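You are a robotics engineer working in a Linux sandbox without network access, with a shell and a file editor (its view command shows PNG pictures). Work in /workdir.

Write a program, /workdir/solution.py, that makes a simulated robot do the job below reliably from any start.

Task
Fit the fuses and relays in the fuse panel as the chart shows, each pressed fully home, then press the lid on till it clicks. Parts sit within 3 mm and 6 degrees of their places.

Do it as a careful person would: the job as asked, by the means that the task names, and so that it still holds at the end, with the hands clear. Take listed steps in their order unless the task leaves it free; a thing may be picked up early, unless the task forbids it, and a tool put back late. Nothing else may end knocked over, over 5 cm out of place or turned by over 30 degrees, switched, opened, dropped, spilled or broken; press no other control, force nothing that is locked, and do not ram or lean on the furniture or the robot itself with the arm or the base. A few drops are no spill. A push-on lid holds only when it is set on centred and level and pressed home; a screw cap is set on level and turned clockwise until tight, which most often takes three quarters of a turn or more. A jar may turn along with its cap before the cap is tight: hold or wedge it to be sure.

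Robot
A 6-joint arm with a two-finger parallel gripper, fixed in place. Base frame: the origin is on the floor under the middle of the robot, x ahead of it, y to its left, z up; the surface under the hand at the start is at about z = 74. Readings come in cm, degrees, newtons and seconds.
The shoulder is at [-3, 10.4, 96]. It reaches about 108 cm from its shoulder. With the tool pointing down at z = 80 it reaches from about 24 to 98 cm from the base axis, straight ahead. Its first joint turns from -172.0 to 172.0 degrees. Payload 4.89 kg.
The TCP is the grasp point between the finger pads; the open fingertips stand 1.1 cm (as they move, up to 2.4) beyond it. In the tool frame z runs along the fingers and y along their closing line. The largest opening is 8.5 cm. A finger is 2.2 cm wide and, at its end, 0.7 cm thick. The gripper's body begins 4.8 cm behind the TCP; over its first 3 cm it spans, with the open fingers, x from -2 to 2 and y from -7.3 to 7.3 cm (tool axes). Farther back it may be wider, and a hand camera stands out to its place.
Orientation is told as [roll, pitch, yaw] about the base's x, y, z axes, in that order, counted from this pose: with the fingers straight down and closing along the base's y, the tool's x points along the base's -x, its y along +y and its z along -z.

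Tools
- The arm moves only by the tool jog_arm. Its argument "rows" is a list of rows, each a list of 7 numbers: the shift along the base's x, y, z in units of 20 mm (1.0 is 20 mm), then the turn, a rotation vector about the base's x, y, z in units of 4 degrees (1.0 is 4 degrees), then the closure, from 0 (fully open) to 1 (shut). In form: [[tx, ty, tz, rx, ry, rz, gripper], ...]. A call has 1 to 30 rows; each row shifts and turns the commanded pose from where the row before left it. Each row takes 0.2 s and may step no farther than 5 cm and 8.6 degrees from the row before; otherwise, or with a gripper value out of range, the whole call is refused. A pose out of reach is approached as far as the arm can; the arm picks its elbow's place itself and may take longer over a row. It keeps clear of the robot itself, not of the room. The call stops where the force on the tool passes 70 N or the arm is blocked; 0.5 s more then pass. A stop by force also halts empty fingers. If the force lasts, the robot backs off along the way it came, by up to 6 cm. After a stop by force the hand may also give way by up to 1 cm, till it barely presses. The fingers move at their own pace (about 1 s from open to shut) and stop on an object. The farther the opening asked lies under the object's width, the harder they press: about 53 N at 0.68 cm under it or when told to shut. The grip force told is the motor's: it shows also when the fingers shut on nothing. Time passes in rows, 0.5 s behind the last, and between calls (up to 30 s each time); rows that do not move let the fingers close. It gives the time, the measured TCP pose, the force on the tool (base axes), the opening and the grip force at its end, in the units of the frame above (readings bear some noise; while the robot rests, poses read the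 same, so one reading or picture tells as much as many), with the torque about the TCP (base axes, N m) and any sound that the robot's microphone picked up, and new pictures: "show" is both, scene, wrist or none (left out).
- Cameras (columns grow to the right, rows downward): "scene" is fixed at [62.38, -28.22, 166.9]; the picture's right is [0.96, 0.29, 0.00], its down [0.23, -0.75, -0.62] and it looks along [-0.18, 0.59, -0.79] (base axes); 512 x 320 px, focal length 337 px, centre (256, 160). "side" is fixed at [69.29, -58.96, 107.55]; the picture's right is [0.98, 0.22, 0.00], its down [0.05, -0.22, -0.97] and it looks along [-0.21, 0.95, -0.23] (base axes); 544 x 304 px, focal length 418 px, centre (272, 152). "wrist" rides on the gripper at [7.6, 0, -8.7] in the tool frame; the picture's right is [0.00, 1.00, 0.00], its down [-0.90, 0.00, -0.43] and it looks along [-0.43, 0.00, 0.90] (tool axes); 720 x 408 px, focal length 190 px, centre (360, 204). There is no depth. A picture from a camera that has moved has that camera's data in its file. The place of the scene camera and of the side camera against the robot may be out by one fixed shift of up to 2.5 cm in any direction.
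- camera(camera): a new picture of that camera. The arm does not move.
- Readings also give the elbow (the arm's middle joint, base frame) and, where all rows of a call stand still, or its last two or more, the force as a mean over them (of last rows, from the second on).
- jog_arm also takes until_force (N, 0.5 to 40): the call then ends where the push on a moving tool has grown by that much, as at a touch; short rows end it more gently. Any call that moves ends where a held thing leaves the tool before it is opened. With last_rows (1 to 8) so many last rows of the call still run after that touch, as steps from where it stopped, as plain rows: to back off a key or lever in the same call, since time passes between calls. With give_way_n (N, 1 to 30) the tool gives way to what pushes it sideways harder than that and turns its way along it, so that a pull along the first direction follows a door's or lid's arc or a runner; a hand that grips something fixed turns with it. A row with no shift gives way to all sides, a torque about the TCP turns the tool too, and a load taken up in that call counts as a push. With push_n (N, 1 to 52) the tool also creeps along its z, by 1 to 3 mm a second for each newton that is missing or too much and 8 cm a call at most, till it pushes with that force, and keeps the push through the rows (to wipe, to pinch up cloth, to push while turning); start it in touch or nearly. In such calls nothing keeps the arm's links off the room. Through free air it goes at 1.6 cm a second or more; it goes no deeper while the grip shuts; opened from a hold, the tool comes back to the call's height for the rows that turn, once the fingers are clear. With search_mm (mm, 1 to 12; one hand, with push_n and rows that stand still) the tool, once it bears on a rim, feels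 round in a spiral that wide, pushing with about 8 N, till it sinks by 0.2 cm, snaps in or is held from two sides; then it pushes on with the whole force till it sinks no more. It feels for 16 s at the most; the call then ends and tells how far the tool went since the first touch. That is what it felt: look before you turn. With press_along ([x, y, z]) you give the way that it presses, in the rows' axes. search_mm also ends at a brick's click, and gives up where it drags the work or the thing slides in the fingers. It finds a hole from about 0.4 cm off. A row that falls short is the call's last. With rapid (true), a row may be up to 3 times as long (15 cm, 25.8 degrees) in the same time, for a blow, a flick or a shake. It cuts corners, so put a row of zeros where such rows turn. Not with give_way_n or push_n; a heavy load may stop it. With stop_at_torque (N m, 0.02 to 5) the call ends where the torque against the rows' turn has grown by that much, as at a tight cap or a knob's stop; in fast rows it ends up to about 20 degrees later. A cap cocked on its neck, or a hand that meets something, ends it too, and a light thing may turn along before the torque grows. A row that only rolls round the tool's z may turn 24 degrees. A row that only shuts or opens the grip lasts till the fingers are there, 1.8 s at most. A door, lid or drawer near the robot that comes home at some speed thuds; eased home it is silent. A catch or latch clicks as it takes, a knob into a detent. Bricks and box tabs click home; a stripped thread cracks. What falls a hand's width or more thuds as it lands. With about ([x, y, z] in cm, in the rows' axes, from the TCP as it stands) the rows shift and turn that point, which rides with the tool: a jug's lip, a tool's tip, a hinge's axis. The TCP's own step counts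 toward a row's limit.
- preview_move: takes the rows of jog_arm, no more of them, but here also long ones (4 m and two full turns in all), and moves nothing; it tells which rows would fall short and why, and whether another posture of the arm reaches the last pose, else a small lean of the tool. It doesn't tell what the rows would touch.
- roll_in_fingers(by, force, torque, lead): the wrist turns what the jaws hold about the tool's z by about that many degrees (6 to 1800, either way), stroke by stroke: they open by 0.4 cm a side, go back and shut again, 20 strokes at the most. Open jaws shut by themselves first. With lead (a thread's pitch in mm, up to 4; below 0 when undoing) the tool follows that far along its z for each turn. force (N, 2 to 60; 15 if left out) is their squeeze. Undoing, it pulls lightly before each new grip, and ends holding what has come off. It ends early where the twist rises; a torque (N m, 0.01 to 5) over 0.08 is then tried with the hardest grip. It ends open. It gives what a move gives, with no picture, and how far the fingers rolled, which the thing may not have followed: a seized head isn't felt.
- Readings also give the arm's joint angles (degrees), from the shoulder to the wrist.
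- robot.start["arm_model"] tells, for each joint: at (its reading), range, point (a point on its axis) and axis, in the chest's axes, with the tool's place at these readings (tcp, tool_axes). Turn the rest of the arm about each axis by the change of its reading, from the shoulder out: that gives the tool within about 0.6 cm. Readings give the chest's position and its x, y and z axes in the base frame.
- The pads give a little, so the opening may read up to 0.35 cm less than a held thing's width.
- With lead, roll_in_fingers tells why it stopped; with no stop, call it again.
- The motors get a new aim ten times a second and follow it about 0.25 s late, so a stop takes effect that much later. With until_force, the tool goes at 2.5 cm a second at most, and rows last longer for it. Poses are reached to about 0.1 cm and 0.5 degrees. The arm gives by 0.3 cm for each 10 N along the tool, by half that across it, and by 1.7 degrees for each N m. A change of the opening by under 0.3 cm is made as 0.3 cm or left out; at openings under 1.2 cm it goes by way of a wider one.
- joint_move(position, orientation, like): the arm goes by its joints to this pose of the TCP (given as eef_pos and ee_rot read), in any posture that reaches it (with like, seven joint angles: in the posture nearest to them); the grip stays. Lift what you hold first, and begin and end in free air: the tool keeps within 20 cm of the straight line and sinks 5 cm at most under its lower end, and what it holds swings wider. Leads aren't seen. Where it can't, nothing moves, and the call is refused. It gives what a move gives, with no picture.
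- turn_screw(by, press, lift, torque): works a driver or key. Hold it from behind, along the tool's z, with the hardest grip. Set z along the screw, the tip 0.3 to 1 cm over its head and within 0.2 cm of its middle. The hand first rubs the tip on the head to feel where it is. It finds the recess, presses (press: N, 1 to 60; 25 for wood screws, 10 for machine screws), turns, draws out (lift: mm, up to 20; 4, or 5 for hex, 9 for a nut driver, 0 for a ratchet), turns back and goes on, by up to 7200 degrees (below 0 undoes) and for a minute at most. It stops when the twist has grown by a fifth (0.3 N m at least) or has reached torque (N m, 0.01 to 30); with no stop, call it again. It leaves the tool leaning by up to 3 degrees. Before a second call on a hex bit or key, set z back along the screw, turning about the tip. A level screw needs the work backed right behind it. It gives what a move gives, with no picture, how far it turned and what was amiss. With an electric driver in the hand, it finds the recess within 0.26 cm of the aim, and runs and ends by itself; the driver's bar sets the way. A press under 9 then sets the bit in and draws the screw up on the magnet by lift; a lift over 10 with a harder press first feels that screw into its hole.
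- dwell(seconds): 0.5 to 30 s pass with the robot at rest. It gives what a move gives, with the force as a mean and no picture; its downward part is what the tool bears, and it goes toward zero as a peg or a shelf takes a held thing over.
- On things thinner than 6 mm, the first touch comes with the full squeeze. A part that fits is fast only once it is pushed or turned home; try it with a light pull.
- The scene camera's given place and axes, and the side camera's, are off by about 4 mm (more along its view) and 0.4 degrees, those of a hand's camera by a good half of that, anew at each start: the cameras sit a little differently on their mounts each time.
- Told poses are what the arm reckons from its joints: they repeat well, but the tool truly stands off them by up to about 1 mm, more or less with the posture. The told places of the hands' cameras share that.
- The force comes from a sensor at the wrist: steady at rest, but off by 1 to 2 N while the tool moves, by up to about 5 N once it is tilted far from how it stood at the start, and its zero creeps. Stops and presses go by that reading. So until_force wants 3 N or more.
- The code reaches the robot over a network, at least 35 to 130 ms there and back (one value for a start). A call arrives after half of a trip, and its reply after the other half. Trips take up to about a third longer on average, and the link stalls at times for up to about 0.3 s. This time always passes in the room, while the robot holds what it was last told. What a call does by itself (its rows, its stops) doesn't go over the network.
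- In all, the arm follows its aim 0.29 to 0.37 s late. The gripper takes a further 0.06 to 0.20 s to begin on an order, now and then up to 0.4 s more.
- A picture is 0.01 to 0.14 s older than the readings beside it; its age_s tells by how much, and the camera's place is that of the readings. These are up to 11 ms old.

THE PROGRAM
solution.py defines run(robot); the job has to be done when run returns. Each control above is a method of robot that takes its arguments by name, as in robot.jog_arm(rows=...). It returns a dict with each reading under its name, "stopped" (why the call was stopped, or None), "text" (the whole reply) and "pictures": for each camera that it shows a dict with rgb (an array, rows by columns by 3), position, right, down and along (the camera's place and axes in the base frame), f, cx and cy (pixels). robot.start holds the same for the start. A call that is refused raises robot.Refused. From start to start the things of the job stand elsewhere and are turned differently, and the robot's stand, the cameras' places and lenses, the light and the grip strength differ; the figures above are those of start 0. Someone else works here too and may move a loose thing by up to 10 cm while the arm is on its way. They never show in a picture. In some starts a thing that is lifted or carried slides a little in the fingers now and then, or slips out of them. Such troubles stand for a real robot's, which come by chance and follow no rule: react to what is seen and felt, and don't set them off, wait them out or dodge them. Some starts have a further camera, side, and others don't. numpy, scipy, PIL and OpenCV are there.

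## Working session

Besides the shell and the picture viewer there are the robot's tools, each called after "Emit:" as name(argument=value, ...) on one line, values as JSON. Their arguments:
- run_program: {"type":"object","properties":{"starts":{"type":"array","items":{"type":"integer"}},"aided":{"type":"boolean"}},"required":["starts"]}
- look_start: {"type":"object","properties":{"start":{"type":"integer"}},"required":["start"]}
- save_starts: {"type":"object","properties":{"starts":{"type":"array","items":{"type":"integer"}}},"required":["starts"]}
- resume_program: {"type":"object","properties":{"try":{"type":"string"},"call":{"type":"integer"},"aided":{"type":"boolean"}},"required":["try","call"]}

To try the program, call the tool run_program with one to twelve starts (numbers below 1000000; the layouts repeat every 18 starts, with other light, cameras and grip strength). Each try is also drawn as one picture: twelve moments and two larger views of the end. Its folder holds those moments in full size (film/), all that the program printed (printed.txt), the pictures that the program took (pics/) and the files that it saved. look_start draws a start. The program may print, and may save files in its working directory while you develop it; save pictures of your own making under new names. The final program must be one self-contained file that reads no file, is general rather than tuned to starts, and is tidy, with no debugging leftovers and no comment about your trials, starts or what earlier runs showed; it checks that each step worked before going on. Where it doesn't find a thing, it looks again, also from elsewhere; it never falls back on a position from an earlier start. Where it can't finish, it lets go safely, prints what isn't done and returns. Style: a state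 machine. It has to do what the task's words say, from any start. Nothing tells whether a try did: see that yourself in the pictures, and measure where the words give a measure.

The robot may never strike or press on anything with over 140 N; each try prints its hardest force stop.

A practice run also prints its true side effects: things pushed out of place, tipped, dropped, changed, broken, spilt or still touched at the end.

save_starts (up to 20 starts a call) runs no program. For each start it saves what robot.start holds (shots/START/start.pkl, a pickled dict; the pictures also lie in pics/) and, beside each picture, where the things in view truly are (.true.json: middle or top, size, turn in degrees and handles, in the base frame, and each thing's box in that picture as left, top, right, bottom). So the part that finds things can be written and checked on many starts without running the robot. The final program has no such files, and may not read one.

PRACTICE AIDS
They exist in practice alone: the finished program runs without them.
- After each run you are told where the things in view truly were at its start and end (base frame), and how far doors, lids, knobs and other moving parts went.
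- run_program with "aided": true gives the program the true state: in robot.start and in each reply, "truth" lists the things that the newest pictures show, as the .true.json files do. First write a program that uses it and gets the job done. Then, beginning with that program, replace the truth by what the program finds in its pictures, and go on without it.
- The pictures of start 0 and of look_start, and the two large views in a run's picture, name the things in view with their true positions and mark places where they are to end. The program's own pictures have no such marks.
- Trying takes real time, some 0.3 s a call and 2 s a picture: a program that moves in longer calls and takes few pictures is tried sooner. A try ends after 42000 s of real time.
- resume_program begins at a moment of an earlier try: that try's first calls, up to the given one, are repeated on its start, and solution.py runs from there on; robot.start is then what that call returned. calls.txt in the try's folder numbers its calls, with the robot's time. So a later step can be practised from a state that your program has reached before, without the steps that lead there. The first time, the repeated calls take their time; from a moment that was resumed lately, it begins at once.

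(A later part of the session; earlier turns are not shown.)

```bash
cd /workdir && cat src/40_vision.py src/45_finding.py
```

```text
# ---------------------------------------------------------------------------------------------
# Fitting models to pictures
# ---------------------------------------------------------------------------------------------

# For each colour: its hue, how far that may stray, and the chroma from which it counts.
HUES = {"red": (1, 9, 0.13), "orange": (31, 13, 0.17), "brown": (21, 8, 0.14), "yellow": (57, 10, 0.13),
        "green": (130, 20, 0.11), "blue": (222, 10, 0.2), "purple": (268, 16, 0.12)}


class Lens:
    """What is known of the hand camera: its told place on the tool and its true offset from that."""

    def __init__(self, start):
        model = start["arm_model"]
        tool = pose(np.transpose(model["tool_axes"]), start["eef_pos"])
        self.mount = inverse(tool) @ self.told_pose(start["pictures"]["wrist"])
        self.offset = np.eye(4)

    @staticmethod
    def told_pose(picture):
        axes = np.transpose([picture[name] for name in ("right", "down", "along")])
        return pose(Rotation.from_matrix(axes).as_matrix(), picture["position"])


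class View:
    """A picture from the hand camera."""

    def __init__(self, lens, picture, gap):
        self.lens, self.gap = lens, gap
        self.rgb = np.asarray(picture["rgb"], np.float32)
        self.f, self.centre = picture["f"], np.array([picture["cx"], picture["cy"]])
        self.size = np.array(self.rgb.shape[1::-1])
        self.told = lens.told_pose(picture)
        self.tool = self.told @ inverse(lens.mount)
        self.hand = (finger_boxes(gap) + PALM[:1]).at(self.tool)
        self.maps = {}

    @property
    def camera(self):
        return self.told @ self.lens.offset

    @property
    def eye(self):
        return self.camera[:3, 3]

    def project(self, points):
        local = apply(inverse(self.camera), points)
        return local[..., :2] / np.maximum(local[..., 2:], 0.05) * self.f + self.centre

    def onto_level(self, pixels, z):
        """Where the sight lines through these pixels meet the level plane at z."""
        flat = (np.asarray(pixels, float) - self.centre) / self.f
        rays = np.concatenate([flat, np.ones_like(flat[..., :1])], -1) @ self.camera[:3, :3].T
        return self.eye + rays * (z - self.eye[2]) / np.minimum(rays[..., 2:], -1e-3)

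    def shows(self, points, screens=Boxes(), border=4):
        """Which of the points are in the picture and not behind the hand or the screens."""
        points = np.reshape(points, (-1, 3))
        pixels = self.project(points)
        seen = ((pixels > border) & (pixels < self.size - border)).all(1)
        seen[seen] = ~(screens + self.hand).hide(self.eye, points[seen])
        return seen

    def sample(self, image, pixels):
        """The image's values at an array (rows by columns by 2) of pixel places."""
        pixels = np.asarray(pixels - 0.5, np.float32)
        return cv2.remap(image, pixels[..., 0], pixels[..., 1], cv2.INTER_CUBIC,
                         borderMode=cv2.BORDER_REPLICATE)

    def cover(self, boxes, grow=0):
        """A mask of the pixels that the boxes take up."""
        mask = np.zeros(self.rgb.shape[:2], np.uint8)
        first, second = np.triu_indices(8, 1)
        for corners in apply(inverse(self.camera), boxes.corners()):
            a, b = corners[first], corners[second]
            cut = (a[:, 2] > 1) != (b[:, 2] > 1)
            crossings = a[cut] + (b[cut] - a[cut]) * (1 - a[cut, 2:]) / (b[cut, 2:] - a[cut, 2:])
            front = np.vstack([corners[corners[:, 2] > 1], crossings])
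            if len(front):
                pixels = front[:, :2] / front[:, 2:] * self.f + self.centre - 0.5
                cv2.fillConvexPoly(mask, cv2.convexHull(np.round(pixels).astype(np.int32)), 1)
        return cv2.dilate(mask, np.ones((2 * grow + 1,) * 2, np.uint8)) > 0

    def likeness(self, name):
        """A map from 0 to 1 of how well each pixel fits this colour."""
        if name not in self.maps:
            self.maps[name] = colour_likeness(cv2.GaussianBlur(self.rgb, (0, 0), 0.6), name)
        return self.maps[name]

    def evidence(self, name, points, screens):
        """The likeness of a colour at an array of points, and whether each point shows."""
        pixels = self.project(points).astype(np.float32) - 0.5
        free = np.float32(~self.cover(self.hand + screens, 1))
        return [cv2.remap(image, pixels[..., 0], pixels[..., 1], cv2.INTER_LINEAR)
                for image in (self.likeness(name), free)]


def ramp(value, zero, one):
    return np.clip((value - zero) / (one - zero), 0, 1)


def colour_likeness(rgb, name):
    if name == "edge":
        slope = np.linalg.norm(np.dstack(np.gradient(cv2.GaussianBlur(rgb, (0, 0), 1.0), axis=(0, 1))), axis=2)
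        return np.exp(-cv2.distanceTransform(np.uint8(slope < 6), cv2.DIST_L2, 3) / 5)
    hue, saturation, value = cv2.split(cv2.cvtColor(np.float32(rgb / 255), cv2.COLOR_RGB2HSV))
    chroma = saturation * value
    if name in HUES:
        middle, width, least = HUES[name]
        strong = np.maximum(ramp(chroma, least, least + 0.08), ramp(saturation, 0.4, 0.55) * ramp(value, 0.08, 0.15))
        return strong * ramp(abs(wrap(hue - middle)), width + 5, width)
    if name in ("black", "white"):
        small = cv2.resize(np.uint8(value * 255), None, fx=0.25, fy=0.25, interpolation=cv2.INTER_AREA)
        around = cv2.resize(cv2.medianBlur(small, 31), value.shape[::-1]) / np.float32(255) + 0.02
        if name == "black":
            return ramp(value / around, 0.9, 0.65) * ramp(chroma, 0.1, 0.06)
        return np.maximum(ramp(value / around, 1.1, 1.35), ramp(value, 0.85, 0.95)) * ramp(saturation, 0.2, 0.12)
    return {"light": ramp(value, 0.25, 0.8),
            "vivid": ramp(saturation, 0.2, 0.45) * ramp(value, 0.1, 0.2),
            "dark": ramp(value, 0.55, 0.25) * ramp(chroma, 0.15, 0.08),
            "paper": ramp(value, 0.5, 0.75) * ramp(saturation, 0.3, 0.15)}[name]


class EdgeSamples:
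    """The contrast across each visible edge point of a model, up to reach pixels either way."""
    STEP = 0.5

    def __init__(self, shape, T, view, screens, reach):
        points = apply(T, shape.points)
        seen = view.shows(points, screens + shape.solid.at(T))
        self.view, self.index, self.points = view, np.nonzero(seen)[0], points[seen]
        axes = view.camera[:3, :3]
        local = (self.points - view.eye) @ axes
        plane = np.cross(local, shape.ways[seen] @ T[:3, :3].T @ axes)
        size = np.maximum(np.linalg.norm(plane[:, :2], axis=1, keepdims=True), 1e-6)
        across = plane[:, :2] / size
        self.pull = (plane / size * view.f / local[:, 2:]) @ axes.T
        self.weight = np.linalg.norm(plane, axis=1) / np.linalg.norm(local, axis=1)
        self.offsets = np.arange(-reach, reach + 1e-6, self.STEP)
        self.contrast = np.zeros((0, len(self.offsets)))
        if seen.any():
            steps = np.arange(-reach - self.STEP, reach + self.STEP + 1e-6, self.STEP)
            line = view.project(self.points)[:, None] + steps[:, None] * across[:, None]
            along = (across[:, ::-1] * (-1, 1))[:, None]
            profile = sum(view.sample(view.rgb, line + k * along) for k in (-1, 0, 1)) / 3
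            self.contrast = np.linalg.norm(profile[:, 2:] - profile[:, :-2], axis=2)

    def slopes(self, frame):
        """How the edge points move across their edges for a small screw step in this frame."""
        moment = np.cross(self.points - frame[:3, 3], self.pull) * np.pi / 180
        return np.hstack([self.pull @ frame[:3, :3], moment @ frame[:3, :3]])

    def ridges(self):
        """The contrast on a scale up to 1, in which a strong edge is no broader than a weak one."""
        if not len(self.contrast):
            return self.contrast
        top = cv2.dilate(self.contrast, np.ones((1, 7), np.uint8)) + 1e-6
        return (self.contrast / top) ** 3 * ramp(top, 5, 25)

    def nearest(self):
        """For each point the offset of the likeliest edge, and how clear that edge is (0 to 1)."""
        c = self.contrast
        peak = (c[:, 1:-1] >= c[:, :-2]) & (c[:, 1:-1] > c[:, 2:])
        merit = peak * c[:, 1:-1] * np.exp(-(self.offsets[1:-1] / self.offsets[-1]) ** 2 * 1.5)
        rows, best = np.arange(len(c)), merit.argmax(1) + 1
        before, top, after = c[rows, best - 1], c[rows, best], c[rows, best + 1]
        fine = 0.5 * (before - after) / np.minimum(before - 2 * top + after, -1e-6)
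        found = merit.max(1, initial=0) > 0
        return self.offsets[best] + self.STEP * np.clip(fine, -1, 1), found * ramp(top, 5, 25)


@dataclass
class Fit:
    """A model's pose as fitted, and the share of each visible edge point that the pictures bear out."""
    pose: np.ndarray
    ways: np.ndarray
    borne: np.ndarray
    weight: np.ndarray

    def support(self, which=True):
        weight = self.weight * which
        return float(weight @ self.borne / (weight.sum() + 3))

    def firmness(self):
        """The support of the lengthwise or of the crosswise edges, whichever is less."""
        across = abs(self.ways[:, 1]) > 0.9
        return min(self.support(across), self.support(~across))


def fit_edges(shape, guess, views, spread, screens=Boxes(), axes=None, reaches=(6, 3)):
    """Move a model from a guessed pose onto the edges in the views.

    spread holds the guess's uncertainty along and about the given axes (the base's if left out).
    For each of the reaches, poses are drawn and the best are kept; least squares then finish.
    """
    spread = np.array(spread, float)
    frame = pose(axes, apply(guess, shape.middle))
    relative = inverse(frame) @ guess
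    step = np.zeros(6)
    dice = np.random.default_rng(0)

    def look(reach):
        T = frame @ screw(step) @ relative
        samples = [EdgeSamples(shape, T, view, screens, reach) for view in views]
        here = frame @ shift(*step[:3])
        return (T, samples, np.vstack([s.slopes(here) for s in samples]),
                np.concatenate([s.weight for s in samples]))

    for reach in reaches:
        _, samples, slopes, weight = look(reach)
        if len(weight) < 10:
            break
        table = np.pad(np.vstack([s.ridges() for s in samples]), ((0, 0), (1, 1))) * weight[:, None]
        stiffness = slopes.T @ slopes / len(slopes) / (0.35 * reach) ** 2 + np.diag(spread ** -2)
        scatter, best = np.linalg.cholesky(np.linalg.inv(stiffness)), np.zeros(6)
        for scale in (1.0, 0.6, 0.35, 0.2):
            tries = best + np.vstack([np.zeros(6), scale * dice.standard_normal((200, 6)) @ scatter.T])
            column = np.clip((tries @ slopes.T + reach) / EdgeSamples.STEP + 1.5, 0, table.shape[1] - 1)
            merit = table[np.arange(len(table)), column.astype(int)].sum(1) / weight.sum()
            best = tries[np.argmax(merit - 0.01 * (((step + tries) / spread) ** 2).sum(1))]
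        step += best
    for reach in (2.5, 2.0, 2.0):
        _, samples, slopes, weight = look(reach)
        offset, clear = np.hstack([s.nearest() for s in samples])
        step += robust_step(slopes, offset, weight * clear, step, spread)
    T, samples, _, weight = look(2.0)
    offset, clear = np.hstack([s.nearest() for s in samples])
    return Fit(T, shape.ways[np.concatenate([s.index for s in samples])], clear * np.exp(-offset ** 2), weight)


def robust_step(slopes, offset, weight, so_far, spread, widths=(1.2, 0.7, 0.5)):
    """The step that best explains the edge offsets, given the way gone so far and its spread."""
    step = np.zeros(len(spread))
    for width in widths:
        trust = weight / (1 + ((offset - slopes @ step) / width) ** 2)
        step = np.linalg.solve(slopes.T @ (slopes * trust[:, None]) + np.diag(spread ** -2),
                               slopes.T @ (offset * trust) - so_far / spread ** 2)
    return step


def probe_scores(view, image, points, places):
    """The mean of an image under a set of points, for each place that the set is moved to."""
    camera = view.camera
    local = ((points @ camera[:3, :3]).astype(np.float32)[None]
             + ((places - view.eye) @ camera[:3, :3]).astype(np.float32)[:, None])
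    scale = view.f / np.maximum(local[..., 2], 0.05)
    column = np.clip(local[..., 0] * scale + (view.centre[0] + 1), 0, view.size[0] + 1).astype(np.int32)
    row = np.clip(local[..., 1] * scale + (view.centre[1] + 1), 0, view.size[1] + 1).astype(np.int32)
    return image[row, column].mean(1)


def coarse_search(views, probes, turns, places, keep=4, apart=3.0, screens=Boxes()):
    """The likeliest poses of a thing, from where its colours should and should not show.

    probes holds (colour, points in the thing's frame, weight); every turn is tried at every place.
    """
    scores = np.zeros((len(turns), len(places)))
    for view in views:
        hidden = view.cover(view.hand + screens)
        for colour, points, weight in probes:
            neutral = 0.3 if weight > 0 else 0.7
            image = np.pad(np.where(hidden, neutral, view.likeness(colour)), 1, constant_values=neutral)
            for k, T in enumerate(turns):
                scores[k] += weight * probe_scores(view, image, apply(T, points), places)
    found = []
    for flat in np.argsort(-scores, axis=None)[:2000]:
        k, n = np.unravel_index(flat, scores.shape)
        T = shift(*places[n]) @ turns[k]
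        if all(d > apart or a > 25 for d, a in (gap_between(T, other) for other in found)):
            found.append(T)
            if len(found) == keep:
                break
    return found


def grid(middle, reach, step):
    """Places on a level disc."""
    line = np.arange(-np.floor(reach / step), reach / step + 1e-6) * step
    return np.array([(x, y, 0) for x in line for y in line if np.hypot(x, y) <= reach + 1e-6]) + middle


def level_points(xs, ys, z):
    return np.array([(x, y, z) for x in xs for y in ys], float)


# ---------------------------------------------------------------------------------------------
# Finding the panel, the chart and the lid
# ---------------------------------------------------------------------------------------------

PANEL_PROBES = [
    ("light", np.array([(x, y, SOCKET_TOP) for _, x, y in SOCKETS]), 1.0),
    ("light", np.vstack([level_points((21, 25, 29), (-4, 0, 4), RACK_TOP),
                         level_points((-32.8, -28, -23.2), (-4.5,), 1.6)]), 0.5),
    ("light", np.vstack([level_points((-9, -5.4, -1.8, 1.8, 5.4, 9), (-2.8, 0.8, -6.6), 3.4),
                         level_points((-5.4, 0, 5.4), (3.6,), 3.4)]), -1.5)]
CHART_PROBES = [
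    ("vivid", apply(CHART_FACE, [(x + k * 2.0, y, 0) for x, y, _, _ in CHART_CELLS[:12] for k in (-1, 1)]), 1.0),
    ("paper", apply(CHART_FACE, np.vstack([level_points((-19.5, 19.5), (1.5, 8.5, 14, 21, 28), 0),
                                           level_points((-15, -9, 9, 15), (4.5, 11.3, 17), 0)])), 1.0)]
LID_PROBES = [
    ("dark", np.vstack([level_points((-11.2, -5.5, 0, 5.5, 11.2), (-6.2, 6.2), z) for z in (0.6, 4.7)]
                       + [level_points((-11.2, 11.2), (0,), z) for z in (0.6, 4.7)]), 1.0),
    ("dark", np.vstack([level_points((-10, -3, 3, 10), (-8.6, 8.6), z) for z in (0, LID_TOP)]
                       + [level_points((-13.6, 13.6), (-5, 0, 5), z) for z in (0, LID_TOP)]), -1.0),
    ("edge", np.vstack([level_points((-11, -5.5, 0, 5.5, 11), (-7.1, 7.1), LID_TOP),
                        level_points((-12.1, 12.1), (-6, -2, 2, 6), LID_TOP),
                        level_points((-2.5, 2.5), (0,), RIB_TOP)]), 1.5),
    ("edge", level_points((-9.5, 9.5), (-4, -1, 1, 4), LID_TOP), -1.0)]


def yaws(first, last, step):
    return [turn(Z, yaw) for yaw in np.arange(first, last, step)]


def best_fit(shape, guesses, views, spread, screens=Boxes()):
    return max((fit_edges(shape, T, views, spread, screens, reaches=(10, 5, 3)) for T in guesses), key=Fit.firmness)


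def slid(T, reach, step=0.9):
    """The pose moved to and fro along its length, where long or repeated edges leave a fit in doubt."""
    return [T @ shift(x) for x in np.arange(-round(reach / step), reach / step + 0.5) * step]


def find_panel(views, middle):
    spread = (1.0, 1.0, 0.6, 0.05, 0.05, 4)
    guesses = coarse_search(views, PANEL_PROBES, yaws(0, 360, 6), grid(middle, 42, 1.2), keep=4, apart=2.0)
    return best_fit(PANEL, [T for guess in guesses for T in slid(guess, 2.7)], views, spread)


def find_chart(views, panel, hint=None):
    heading = bearing(panel[:3, 0])
    guesses = coarse_search(views, CHART_PROBES, yaws(heading - 60, heading + 61, 4),
                            grid(apply(panel, (0, 25, 0)), 28, 1.0), keep=4, apart=2.0)
    guesses = [T @ CHART_FACE for T in guesses] + ([] if hint is None else [hint])
    return best_fit(CHART, [T for guess in guesses for T in slid(guess, 6, 2)], views, (1.0, 1.0, 0.2, 0.3, 0.3, 3))


def find_lid(views, middle, reach, screens, hint=None):
    guesses = coarse_search(views, LID_PROBES, yaws(0, 180, 6), grid(middle, reach, 1.2), keep=5, screens=screens)
    guesses = [T for guess in guesses for T in slid(guess, 1.8)] + ([] if hint is None else slid(hint, 3.6))
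    return best_fit(LID, guesses, views, (1.2, 1.2, 0.15, 0.05, 0.05, 5), screens)


def lid_facing(T, views):
    """The lid's pose turned so that its lettering is on the half toward -y."""
    ink = np.zeros(2)
    for view, (half, side) in itertools.product(views, enumerate((-1, 1))):
        face = apply(T, np.stack(np.meshgrid(np.arange(-9, 9, 0.2), side * np.arange(1.5, 6, 0.2), [LID_TOP]), -1))[:, :, 0]
        grey = view.sample(view.rgb, view.project(face)).mean(2)
        shown = view.shows(face).reshape(grey.shape)
        ink[half] += (abs(grey - cv2.blur(grey, (7, 7))) * shown).sum() / (shown.sum() + 100)
    return T @ turn(Z, 180 * ink.argmax())


def calibrate(lens, views, panel):
    """Fit the panel's pose and the camera's true place on the hand together; gives the pose.

    In each round the panel is first fitted to every view alone, which tells which edge is which.
    """
    things = {PANEL: np.eye(4), **RACKS_ON_PANEL}
    spread = np.array([2, 2, 1, 0.02, 0.02, 2, 0.3, 0.3, 0.5, 0.3, 0.3, 0.3])
    lens.offset, gone = np.eye(4), np.zeros(12)
    for scatter in (0.9, 0.4):
        steps = scatter * np.vstack([np.zeros(3), np.eye(3), -np.eye(3), 2 * X, -2 * X, 0.7 * SIGNS])
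        guesses = [panel @ shift(*step) for step in steps]
        alone = [best_fit(PANEL, guesses, [view], (0.8, 0.8, 0.6, 0.3, 0.3, 1.5)) for view in views]
        for sweep in range(5):
            rows = []
            for (view, own), (shape, relative) in itertools.product(zip(views, alone), things.items()):
                if sweep > 0 or shape is PANEL:
                    T = panel if sweep else own.pose
                    edges = EdgeSamples(shape, T @ relative, view, PANEL.solid.at(T), 2.5)
                    offset, clear = edges.nearest()
                    offset += ((edges.points - apply(panel @ relative, shape.points[edges.index])) * edges.pull).sum(1)
                    weight = 0.1 * clear * edges.weight * (1 if sweep else ramp(own.firmness(), 0.3, 0.7))
                    rows.append(np.c_[edges.slopes(panel), -edges.slopes(view.camera), offset, weight])
            rows = np.vstack(rows)
            step = robust_step(rows[:, :12], rows[:, 12], rows[:, 13], gone, spread, (20, 5, 1.2, 0.7, 0.5))
            panel, lens.offset, gone = panel @ screw(step[:6]), lens.offset @ screw(step[6:]), gone + step
    return panel


def read_chart(view, chart):
    """The colour that the chart shows for each socket (None where it is hidden or unclear)."""
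    def colour_at(points):
        points = apply(chart, points)
        shown = view.shows(points, border=2)
        if shown.mean() > 0.5:
            return np.median(view.sample(view.rgb, view.project(points[shown])[None])[0], 0)

    paper, wanted = colour_at(level_points(np.arange(-15, 16, 6), (11.3, 17), 0)), []
    for (shape, _, _), (x, y, half_x, half_y) in zip(SOCKETS, CHART_CELLS):
        edge_x, edge_y = half_x - 0.5, half_y - 0.45
        rgb = colour_at(level_points((x - edge_x, x + edge_x), np.linspace(y - edge_y, y + edge_y, 7), 0))
        if rgb is None or paper is None:
            wanted.append(None)
        elif shape is RELAY and np.ptp(rgb / paper) < 0.2:
            wanted.append("black" if (rgb / paper).mean() < 0.65 else "white")
        else:
            likes = {name: colour_likeness(rgb[None, None], name)[0, 0] for name in COLOURS[shape] if name in HUES}
            wanted.append(max(likes, key=likes.get) if max(likes.values()) > 0.5 else None)
    return wanted
```

```bash
cd /workdir && cat src/47_parts.py src/50_arm.py
```

```text
# ---------------------------------------------------------------------------------------------
# Finding the fuses and relays
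# ---------------------------------------------------------------------------------------------

def resting_turns(shape):
    """The ways that a part may lie, lean or stand."""
    leans = [np.eye(4)] + [turn(axis, angle) for axis in (X, Y) for angle in (-22, 22)]
    lying = [yaw @ lean @ turn(X, 90) for yaw in yaws(0, 360, 15) for lean in leans]
    if shape is FUSE:
        upright = [np.eye(4), turn(X, 180), turn(Y, 90), turn(Y, -90)]
        return lying + [yaw @ way for yaw in yaws(0, 180, 15) for way in upright]
    upright = leans + [turn(X, 180)] + [turn((1, y, 0), angle) for y in (-1, 1) for angle in (-32, 32)]
    return lying + [yaw @ way for yaw in yaws(0, 90, 15) for way in upright]


RESTING_TURNS = {shape: resting_turns(shape) for shape in (FUSE, RELAY)}


def colour_spots(shape, colour, views, middle, screens, reach, step=0.4):
    """Places level with middle where the views show a patch of this colour, the clearest first."""
    steps = np.arange(-reach, reach, step)
    places = middle + np.stack(np.meshgrid(steps, steps, [0.7 * shape.size[1]]), -1)[:, :, 0]
    total = weight = 0
    if colour in HUES:
        screens = screens.above(places[0, 0, 2])
    for view in views:
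        like, shows = view.evidence(colour, places, screens)
        inner, outer = ((round(size / step) | 1,) * 2 for size in (1.8, 7.5))
        patch = cv2.blur(like * shows, inner) - cv2.blur(like * shows, outer)
        trust = cv2.blur(shows, inner) ** 2 * np.linalg.norm(places - view.eye, axis=2) ** -3.0
        total, weight = total + patch * trust, weight + trust
    score = cv2.GaussianBlur(np.float32(total / (weight + 50 ** -3.0)), (0, 0), 0.4 / step)
    peaks = (score == cv2.dilate(score, np.ones((round(4 / step) | 1,) * 2, np.uint8))) & (score > 0.15)
    return places[peaks][np.argsort(-score[peaks])]


def silhouette_scores(shape, colour, views, turns, places, screens):
    """For each turn and place of a part's middle, how well its body and pins cover their colours.

    Of a white body only the faces that look up are sure to stand out.
    """
    spacing, scores = 0.28, 0
    disc = grid(np.zeros(3), 3.0, spacing)
    middle = places.mean(0)
    screens = screens.above(middle[2] + 0.4 * shape.size[1])
    for view in views:
        sight = unit(middle - view.eye)
        first = unit(cross(sight, view.camera[:3, 0]))
        offsets = disc @ np.array([first, cross(sight, first), sight])
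        body, clear, pins = [], [], []
        for T in turns:
            solid = shape.blocks.at(shift(*middle) @ T @ shift(*-shape.middle))
            body.append(solid[:1].hide(view.eye, middle + offsets, 2))
            clear.append(upper_faces(solid).hide(view.eye, middle + offsets, 2) if colour == "white" else body[-1])
            pins.append(solid[1:].hide(view.eye, middle + offsets, 2) & ~body[-1])
        like, shows = view.evidence(colour, places[:, None] + offsets, screens)
        metal, _ = view.evidence("white", places[:, None] + offsets, screens)
        if colour == "white":
            metal = 0.8 * metal
        for area, worth in ((clear, like - 0.45), (np.greater(body, clear), 0.5 * like - 0.03), (pins, metal - 0.35)):
            scores += np.float32(area) @ (worth * shows).T
    return scores * spacing ** 2 / (0.55 * shape.size[0] * shape.size[2] * len(views))


def upper_faces(boxes):
    """The faces of the first box that look up, as thin boxes."""
    axes, middle, half = boxes.axes[0], boxes.middle[0], boxes.half[0]
    ups = [k for k in range(3) if abs(axes[2, k]) > 0.55]
    return Boxes([axes] * len(ups), [middle + np.sign(axes[2, k]) * half[k] * axes[:, k] for k in ups],
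                 [half * (np.arange(3) != k) for k in ups])


def fit_part(shape, colour, views, spot, table, screens, hint=None, reach=1.2, tries=30):
    """The pose of a part near this spot, and how sure that is (about 1 for a clear match)."""
    turns = RESTING_TURNS[shape]
    below = screens[[screens[k:k + 1].hide(spot + 30 * Z, spot[None])[0] for k in range(len(screens))]]
    top = below.corners()[..., 2].max(initial=table) + shape.pin_length + shape.size[2] / 2 + 0.3
    heights = np.arange(table + shape.size[1] / 2, max(top, spot[2] + 0.5), 0.35)
    places = np.vstack([grid((spot[0], spot[1], z), reach, 0.3) for z in heights])
    scores = silhouette_scores(shape, colour, views, turns, places, screens)
    depths = np.array([-shape.solid.at(T @ shift(*-shape.middle)).corners()[..., 2].min() for T in turns])
    aloft = places[:, 2] - depths[:, None] - table
    scores -= 2 * np.maximum(-aloft - 0.15, 0) + 0.03 * abs(aloft)
    guesses, best = [], (None, -np.inf)
    if hint is not None:
        fit = fit_edges(shape, hint, views, (0.3, 0.3, 0.2, 3, 3, 5), screens, reaches=(5, 3))
        best = fit.pose, sureness(shape, colour, fit, views, screens)
    for k in np.argsort(-scores.max(1)):
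        T = shift(*places[scores[k].argmax()]) @ turns[k] @ shift(*-shape.middle)
        if all(shape.mismatch(T, other) > 20 for other in guesses):
            guesses.append(T)
            fit = fit_edges(shape, T, views, (0.4, 0.4, 0.3, 10, 10, 10), screens, reaches=(5, 3))
            best = max(best, (fit.pose, sureness(shape, colour, fit, views, screens)), key=lambda pair: pair[1])
            if len(guesses) >= (5 if best[1] > 0.82 else tries):
                break
    return settle(shape, colour, *best, views, table, screens)


def settle(shape, colour, T, sure, views, table, screens):
    """The part's pose set square on a face (and on the table, unless it is propped), if the views allow that."""
    axis, solid = np.argmax(abs(T[2, :3])), shape.solid.at(T)
    propped, sunk = solid.clearance(screens) < 0.35, max(0, table - lowest(solid))
    square = align(T[:3, axis] * np.sign(T[2, axis]), Z, apply(T, shape.middle)) @ T
    aloft = lowest(shape.solid.at(square)) - table
    grounded = aloft < 0.25 or not propped
    if grounded:
        sight = views[-1].eye - square[:3, 3]
        square = shift(*-aloft * sight / sight[2]) @ square
    spread = (0.3, 0.3, 0.01 if grounded else 0.2, 0.05, 0.05, 4)
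    fit = fit_edges(shape, square, views, spread, screens, reaches=(5, 3))
    settled = sureness(shape, colour, fit, views, screens)
    return (fit.pose, settled) if settled > sure - 0.4 * sunk - (0.05 if propped else 0.15) else (T, sure - 0.4 * sunk)


def sureness(shape, colour, fit, views, screens):
    """How well the edges and the colours in the views bear out a part's pose (about 1 at best)."""
    cover = silhouette_scores(shape, colour, views, [pose(fit.pose[:3, :3])],
                              apply(fit.pose, shape.middle)[None], screens)[0, 0]
    return 0.7 * fit.support() + 0.3 * min(cover, 1.5)


def best_views(views, spot, screens, count=3):
    """The nearest views that show all of a part at this spot."""
    ring = spot + level_points((-1.2, 0, 1.2), (-1.2, 0, 1.2), 0.3)
    merit = [view.shows(ring, screens.above(spot[2] + 0.4), 12).mean() ** 2 / np.linalg.norm(view.eye - spot)
             for view in views]
    return [views[k] for k in np.argsort(merit)[::-1][:count] if merit[k] > 0.005]


def find_parts(shape, colour, views, middle, reach, levels, screens, count):
    """Likely parts of one kind within reach of a place on the table, as (pose, sureness), the surest first.

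    Levels above 0 look for parts that lie on top of the screens.
    """
    found = []
    for level in levels:
        spots = colour_spots(shape, colour, views, middle + level * Z, screens, reach)
        for spot in spots[(screens.distance(spots) < 1.5) | (level == 0)][:count + 4]:
            near = best_views(views, spot, screens)
            if near:
                found.append(fit_part(shape, colour, near, spot, middle[2], screens, tries=10))
    return sorted(found, key=lambda pair: -pair[1])


def onto_dots(colour, T, view):
    """A held fuse's pose shifted onto the two bare test dots on its head, and how clear they are (0 to 1)."""
    hue = cv2.cvtColor(np.float32([[(HUES[colour][0], 1, 1)]]), cv2.COLOR_HSV2RGB)[0, 0]
    tint = cv2.GaussianBlur(np.float32(view.rgb @ unit(hue - hue.mean())), (0, 0), 0.6)
    probes = apply(T, TEST_DOTS[:, None] + 0.3 * np.array([0 * X, X, -X, Y, -Y]))
    slides = np.array(list(itertools.product(np.arange(-1.2, 1.21, 0.04), (-0.06, 0, 0.06), np.arange(-0.8, 1.5, 0.05))))
    slides = slides @ view.tool[:3, :3].T
    values = view.sample(tint, view.project(slides[:, None] + probes.reshape(-1, 3))).reshape(-1, 2, 5)
    ring = np.sort(values[..., 1:], axis=2)
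    dips = ((ring[..., :2].mean(2) - values[..., 0]) / (abs(ring).mean(2) + 15)).min(1)
    best = np.argmax(dips - 0.04 * np.linalg.norm(slides, axis=1))
    return shift(*slides[best]) @ T, dips[best]


def fit_held(shape, colour, guess, view):
    """The pose of a part in the fingers, which may have slid down from the guess; and how sure that is."""
    def fitted(start, spread, reaches, bonus=0.0):
        fit = fit_edges(shape, start, [view], spread, axes=view.tool[:3, :3], reaches=reaches)
        return fit.pose, sureness(shape, colour, fit, [view], Boxes()) + bonus

    if shape is FUSE and guess[:3, 2] @ unit(view.eye - guess[:3, 3]) > 0.6:
        start, clear = onto_dots(colour, guess, view)
        if clear > 0.1:
            return fitted(start, (0.08, 0.04, 0.1, 0.2, 0.2, 0.2), (), 0.1)
    fits = [fitted(guess, (0.1, 0.04, 0.1, 0.3, 0.2, 0.3), (4, 3), 0.12)]
    closing = view.tool[:3, 1]
    for slide in (0, 0.4, 0.8):
        start = shift(*slide * (closing[2] * closing - Z)) @ guess
        fits += [fitted(start, (0.3, 0.04, 0.3, 0.3, 0.2, 0.3), (8, 4), 0.08),
                 fitted(start, (0.3, 0.06, 0.3, 2, 8, 2), (8, 4))]
    return max(fits, key=lambda pair: pair[1])


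def keyed(T, views):
    """A relay's pose turned so that its head reads from -y, and how clear that is (over 0.3 is clear).

    The name fills the back half of the head; the front half has a blank strip and a thin line.
    """
    ink = 0
    steps = np.linspace(-1.1, 1.1, 23)
    for view in views:
        face = apply(T, np.stack(np.meshgrid(steps, steps, [RELAY.size[2]]), -1)[:, :, 0])
        facing = unit(view.eye - face[11, 11]) @ T[:3, 2]
        if facing > 0.5 and view.shows(face).all():
            colours = view.sample(view.rgb, view.project(face))
            plain = np.median(np.vstack([colours[0], colours[-1], colours[:, 0], colours[:, -1]]), 0)
            ink = ink + facing * np.linalg.norm(colours - plain, axis=2)
    if np.isscalar(ink):
        return T, 0.0
    rows = [np.rot90(ink, k)[:, 3:-3].mean(1) for k in range(4)]
    scores = [(row[13:18].mean() - row[7:11].mean()) / (ink.mean() + 1) for row in rows]
    return T @ RELAY.alike[np.argmax(scores)], max(scores) - sorted(scores)[-2]

# ---------------------------------------------------------------------------------------------
# The arm
# ---------------------------------------------------------------------------------------------

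TRAVEL_HEIGHT = 9.0
LINK_RADIUS = 5.2


class Blocked(Exception):
    """A move found no free way, or was stopped before its end."""


def tool_pose(place, roll, pitch, yaw):
    axes = turn(Z, yaw) @ turn(Y, pitch) @ turn(X, roll)
    return pose(axes[:3, :3] * (-1, 1, -1), place)


def line(A, B, step=4.0):
    """Poses from A (left out) straight to B, one for each row of a move."""
    distance, angle = gap_between(A, B)
    count = int(max(1, np.ceil(distance / step), np.ceil(angle / 7.5)))
    return [blend(A, B, (k + 1) / count) for k in range(count)]


class Kinematics:
    """The arm's geometry in closed form, with the elbow up and the wrist as at the start."""

    def __init__(self, start):
        model = start["arm_model"]
        points, axes = np.array(model["point"]), np.array(model["axis"])
        self.base = points[0] + start["chest position"]
        self.upper = np.linalg.norm(np.cross(points[3] - points[1], axes[1]))
        self.fore = np.linalg.norm(np.cross(points[4] - points[3], axes[1]))
        self.side = (points[5] - points[0]) @ axes[1]
        self.wrist = abs((points[6] - points[5]) @ axes[5])
        self.hand = (model["tcp"] - points[5]) @ axes[6]
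        self.limits = np.array(model["range"])[[1, 3, 4, 6]] + (7, -7)

    def wrist_axes(self, place, along):
        """The wrist's centre and the axes of its first two joints, for a tool that points along."""
        centre = place - self.hand * along
        out = centre - self.base
        heading = np.arctan2(out[1], out[0]) - np.arcsin(min(1, self.side / np.hypot(*out[:2])))
        sideways = np.array([-np.sin(heading), np.cos(heading), 0])
        return centre, sideways, unit(cross(along, sideways))

    def spin(self, T):
        """The angle of the last joint."""
        ahead = self.wrist_axes(T[:3, 3], T[:3, 2])[2]
        return bearing((-ahead @ T[:3, 0], ahead @ T[:3, 1]))

    def links(self, T):
        """Points along the forearm and the wrist, or None if the pose is out of reach."""
        centre, sideways, ahead = self.wrist_axes(T[:3, 3], T[:3, 2])
        bend = centre - self.wrist * ahead
        end = bend - self.side * sideways
        outward = cross(sideways, Z)
        out, up = (end - self.base) @ outward, end[2] - self.base[2]
        cosine = (out ** 2 + up ** 2 - self.upper ** 2 - self.fore ** 2) / (2 * self.upper * self.fore)
        if abs(cosine) > 0.975 or out < 12:
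            return None
        elbow = np.arccos(cosine)
        shoulder = np.arctan2(out, up) - np.arctan2(self.fore * np.sin(elbow), self.upper + self.fore * cosine)
        pitch = np.arctan2(ahead[2], ahead @ outward)
        joints = np.r_[np.degrees([shoulder, elbow, shoulder + elbow + pitch]), self.spin(T)]
        if (joints < self.limits[:, 0]).any() or (joints > self.limits[:, 1]).any():
            return None
        joint = self.base + self.upper * (np.sin(shoulder) * outward + np.cos(shoulder) * Z)
        spans = ((joint, end, 11), (end - 3 * sideways, bend, 5), (bend - 3 * ahead, centre, 5),
                 (centre - 3 * T[:3, 2], centre + 3 * T[:3, 2], 3))
        return np.vstack([np.linspace(a, b, count) for a, b, count in spans])

    def swing(self, A, B):
        """Poses from A (left out) to B round the base, with the last joint inside its range."""
        def stance(T):
            out = T[:3, 3] - self.base
            return np.r_[np.arctan2(out[1], out[0]), np.hypot(*out[:2]), out[2], T[:3, 2], self.spin(T)]

        def pose_of(values):
            heading, radius, height, *along, spin = values
            place, along = self.base + (radius * np.cos(heading), radius * np.sin(heading), height), unit(along)
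            x = -turn(along, spin)[:3, :3] @ self.wrist_axes(place, along)[2]
            return pose(np.transpose([x, cross(along, x), along]), place)

        first, last = stance(A), stance(B)
        count = max(len(line(A, B)), int(abs(last[-1] - first[-1]) / 7.5))
        while True:
            poses = [pose_of(values) for values in np.linspace(first, last, count + 1)]
            distance, angle = np.max([gap_between(*pair) for pair in zip(poses, poses[1:])], axis=0)
            if distance < 4.6 and angle < 8.2:
                return poses[1:]
            count += 1 + count // 8


class Arm:
    """Moves the hand along checked ways and keeps its latest readings.

    pose is where the tool is measured to be, aim is where it was last sent.
    """

    def __init__(self, robot):
        self.robot = robot
        self.kinematics, self.lens = Kinematics(robot.start), Lens(robot.start)
        self.opening, self.load, self.sounds = FULL_GAP, Boxes(), ""
        self.read(robot.start)
        self.aim = self.pose

    def read(self, reply):
        self.pose = tool_pose(reply["eef_pos"], *reply["ee_rot"])
        self.gap, self.stopped = reply["finger_gap"], reply["stopped"]
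        self.force = np.array(reply.get("mean force", reply["contact_force"]))
        self.sounds += "".join(row for row in reply["text"].splitlines() if row.startswith("heard"))

    @property
    def clicked(self):
        return "snap" in self.sounds or "click" in self.sounds

    def follow(self, poses, rest=2, **options):
        """Go through the poses, one to a row, then rest. False if the move was stopped."""
        closure = float(np.clip(1 - self.opening / FULL_GAP, 0, 1))
        poses = [self.aim] + poses + (poses[-1:] or [self.aim]) * rest
        rows = [np.r_[(B - A)[:3, 3] / 2, rotation_between(A, B) / 4, closure].tolist()
                for A, B in zip(poses, poses[1:])]
        for first in range(0, len(rows), 30):
            self.aim = self.pose
            self.read(self.robot.jog_arm(rows=rows[first:first + 30], **options))
            if self.stopped:
                break
        distance, angle = gap_between(poses[-1], self.pose)
        self.aim = self.pose if self.stopped or distance > 0.4 or angle > 1.5 else blend(poses[-1], self.pose, 0.25)
        return not self.stopped

    def move(self, goal, step=4.0):
        if not self.follow(line(self.aim, goal, step)):
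            raise Blocked(self.stopped)

    def rise(self, height, step=1.0):
        self.move(shift(z=height) @ self.aim, step)

    def feel(self, goal, step, force):
        """Go straight toward the goal until the push grows by this force. True at a touch."""
        return not self.follow(line(self.aim, goal, step), rest=0, until_force=force)

    def seek(self, force, width):
        """Press straight down, feeling round in a spiral for the way in."""
        self.follow([], rest=3, push_n=force, search_mm=10 * width, press_along=[0, 0, -1])
        self.aim = self.pose

    def grip(self, opening):
        self.opening = opening
        self.follow([], rest=1)

    def picture(self):
        return View(self.lens, self.robot.camera(camera="wrist")["pictures"]["wrist"], self.gap)

    def room(self, T, body, obstacles):
        """How far the arm and this body on the tool keep from the obstacles (below 0 if too near)."""
        links = self.kinematics.links(T)
        if links is None:
            return -np.inf
        return min(obstacles.distance(links).min() - LINK_RADIUS, body.at(T).clearance(obstacles))

    def route(self, goal, body, obstacles, floor):
        """A free way to the goal: up, across at a safe height (drawn in if need be) and down."""
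        def raised(T, height, inward=0):
            rise = max(0, floor + height - lowest(body.at(T)))
            return shift(*(rise * Z - inward * unit((T[:3, 3] - self.kinematics.base) * (1, 1, 0)))) @ T

        def free(poses, need):
            return all(self.room(T, body, obstacles) > need for T in poses)

        at_start = min(0.3, self.room(self.aim, body, obstacles) - 0.3)
        at_goal = min(0.3, self.room(goal, body, obstacles) - 0.1)
        distance, angle = gap_between(self.aim, goal)
        if distance < 5 and angle < 20 and free(line(self.aim, goal, 1.0), min(at_start, at_goal)):
            return line(self.aim, goal, 2.0)
        over_start = raised(self.aim, TRAVEL_HEIGHT - 2)
        leaving = line(self.aim, over_start, 3.0)
        overs = (raised(goal, TRAVEL_HEIGHT - 2, inward) for inward in (0, 2, 4))
        over_goal = next((T for T in overs if free([T] + line(T, goal, 1.5), at_goal)), None)
        if over_goal is not None:
            for inward, height in itertools.product((0, 4, 12, 24), TRAVEL_HEIGHT + np.array([0, 6, 14, 22])):
                A, B = raised(self.aim, height, inward), raised(goal, height, inward)
                up, across, down = line(over_start, A), self.kinematics.swing(A, B), line(B, over_goal)
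                if free(across[1:-1], 0.8) and free(down, at_goal) and (at_start == -np.inf or free(up, at_start)):
                    return leaving + up + across + [B] + down + line(over_goal, goal, 2.0)
        raise Blocked("no free way")

    def travel(self, goal, obstacles, floor, opening=None):
        """Go to the goal clear of the obstacles; floor is the table's height."""
        widest = self.gap if opening is None else max(self.gap, opening)
        way = self.route(goal, hand_boxes(widest) + finger_boxes(opening or self.gap) + self.load, obstacles, floor)
        self.opening = opening or self.opening
        if not self.follow(way):
            raise Blocked(self.stopped)
        if 0.4 < gap_between(self.pose, goal)[0] < 2.5:
            self.move(goal, 1.0)
        distance, angle = gap_between(self.pose, goal)
        if distance > 0.6 or angle > 2:
            raise Blocked("the arm fell short")
        if opening and abs(self.gap - opening) > 0.3:
            self.grip(opening)
```

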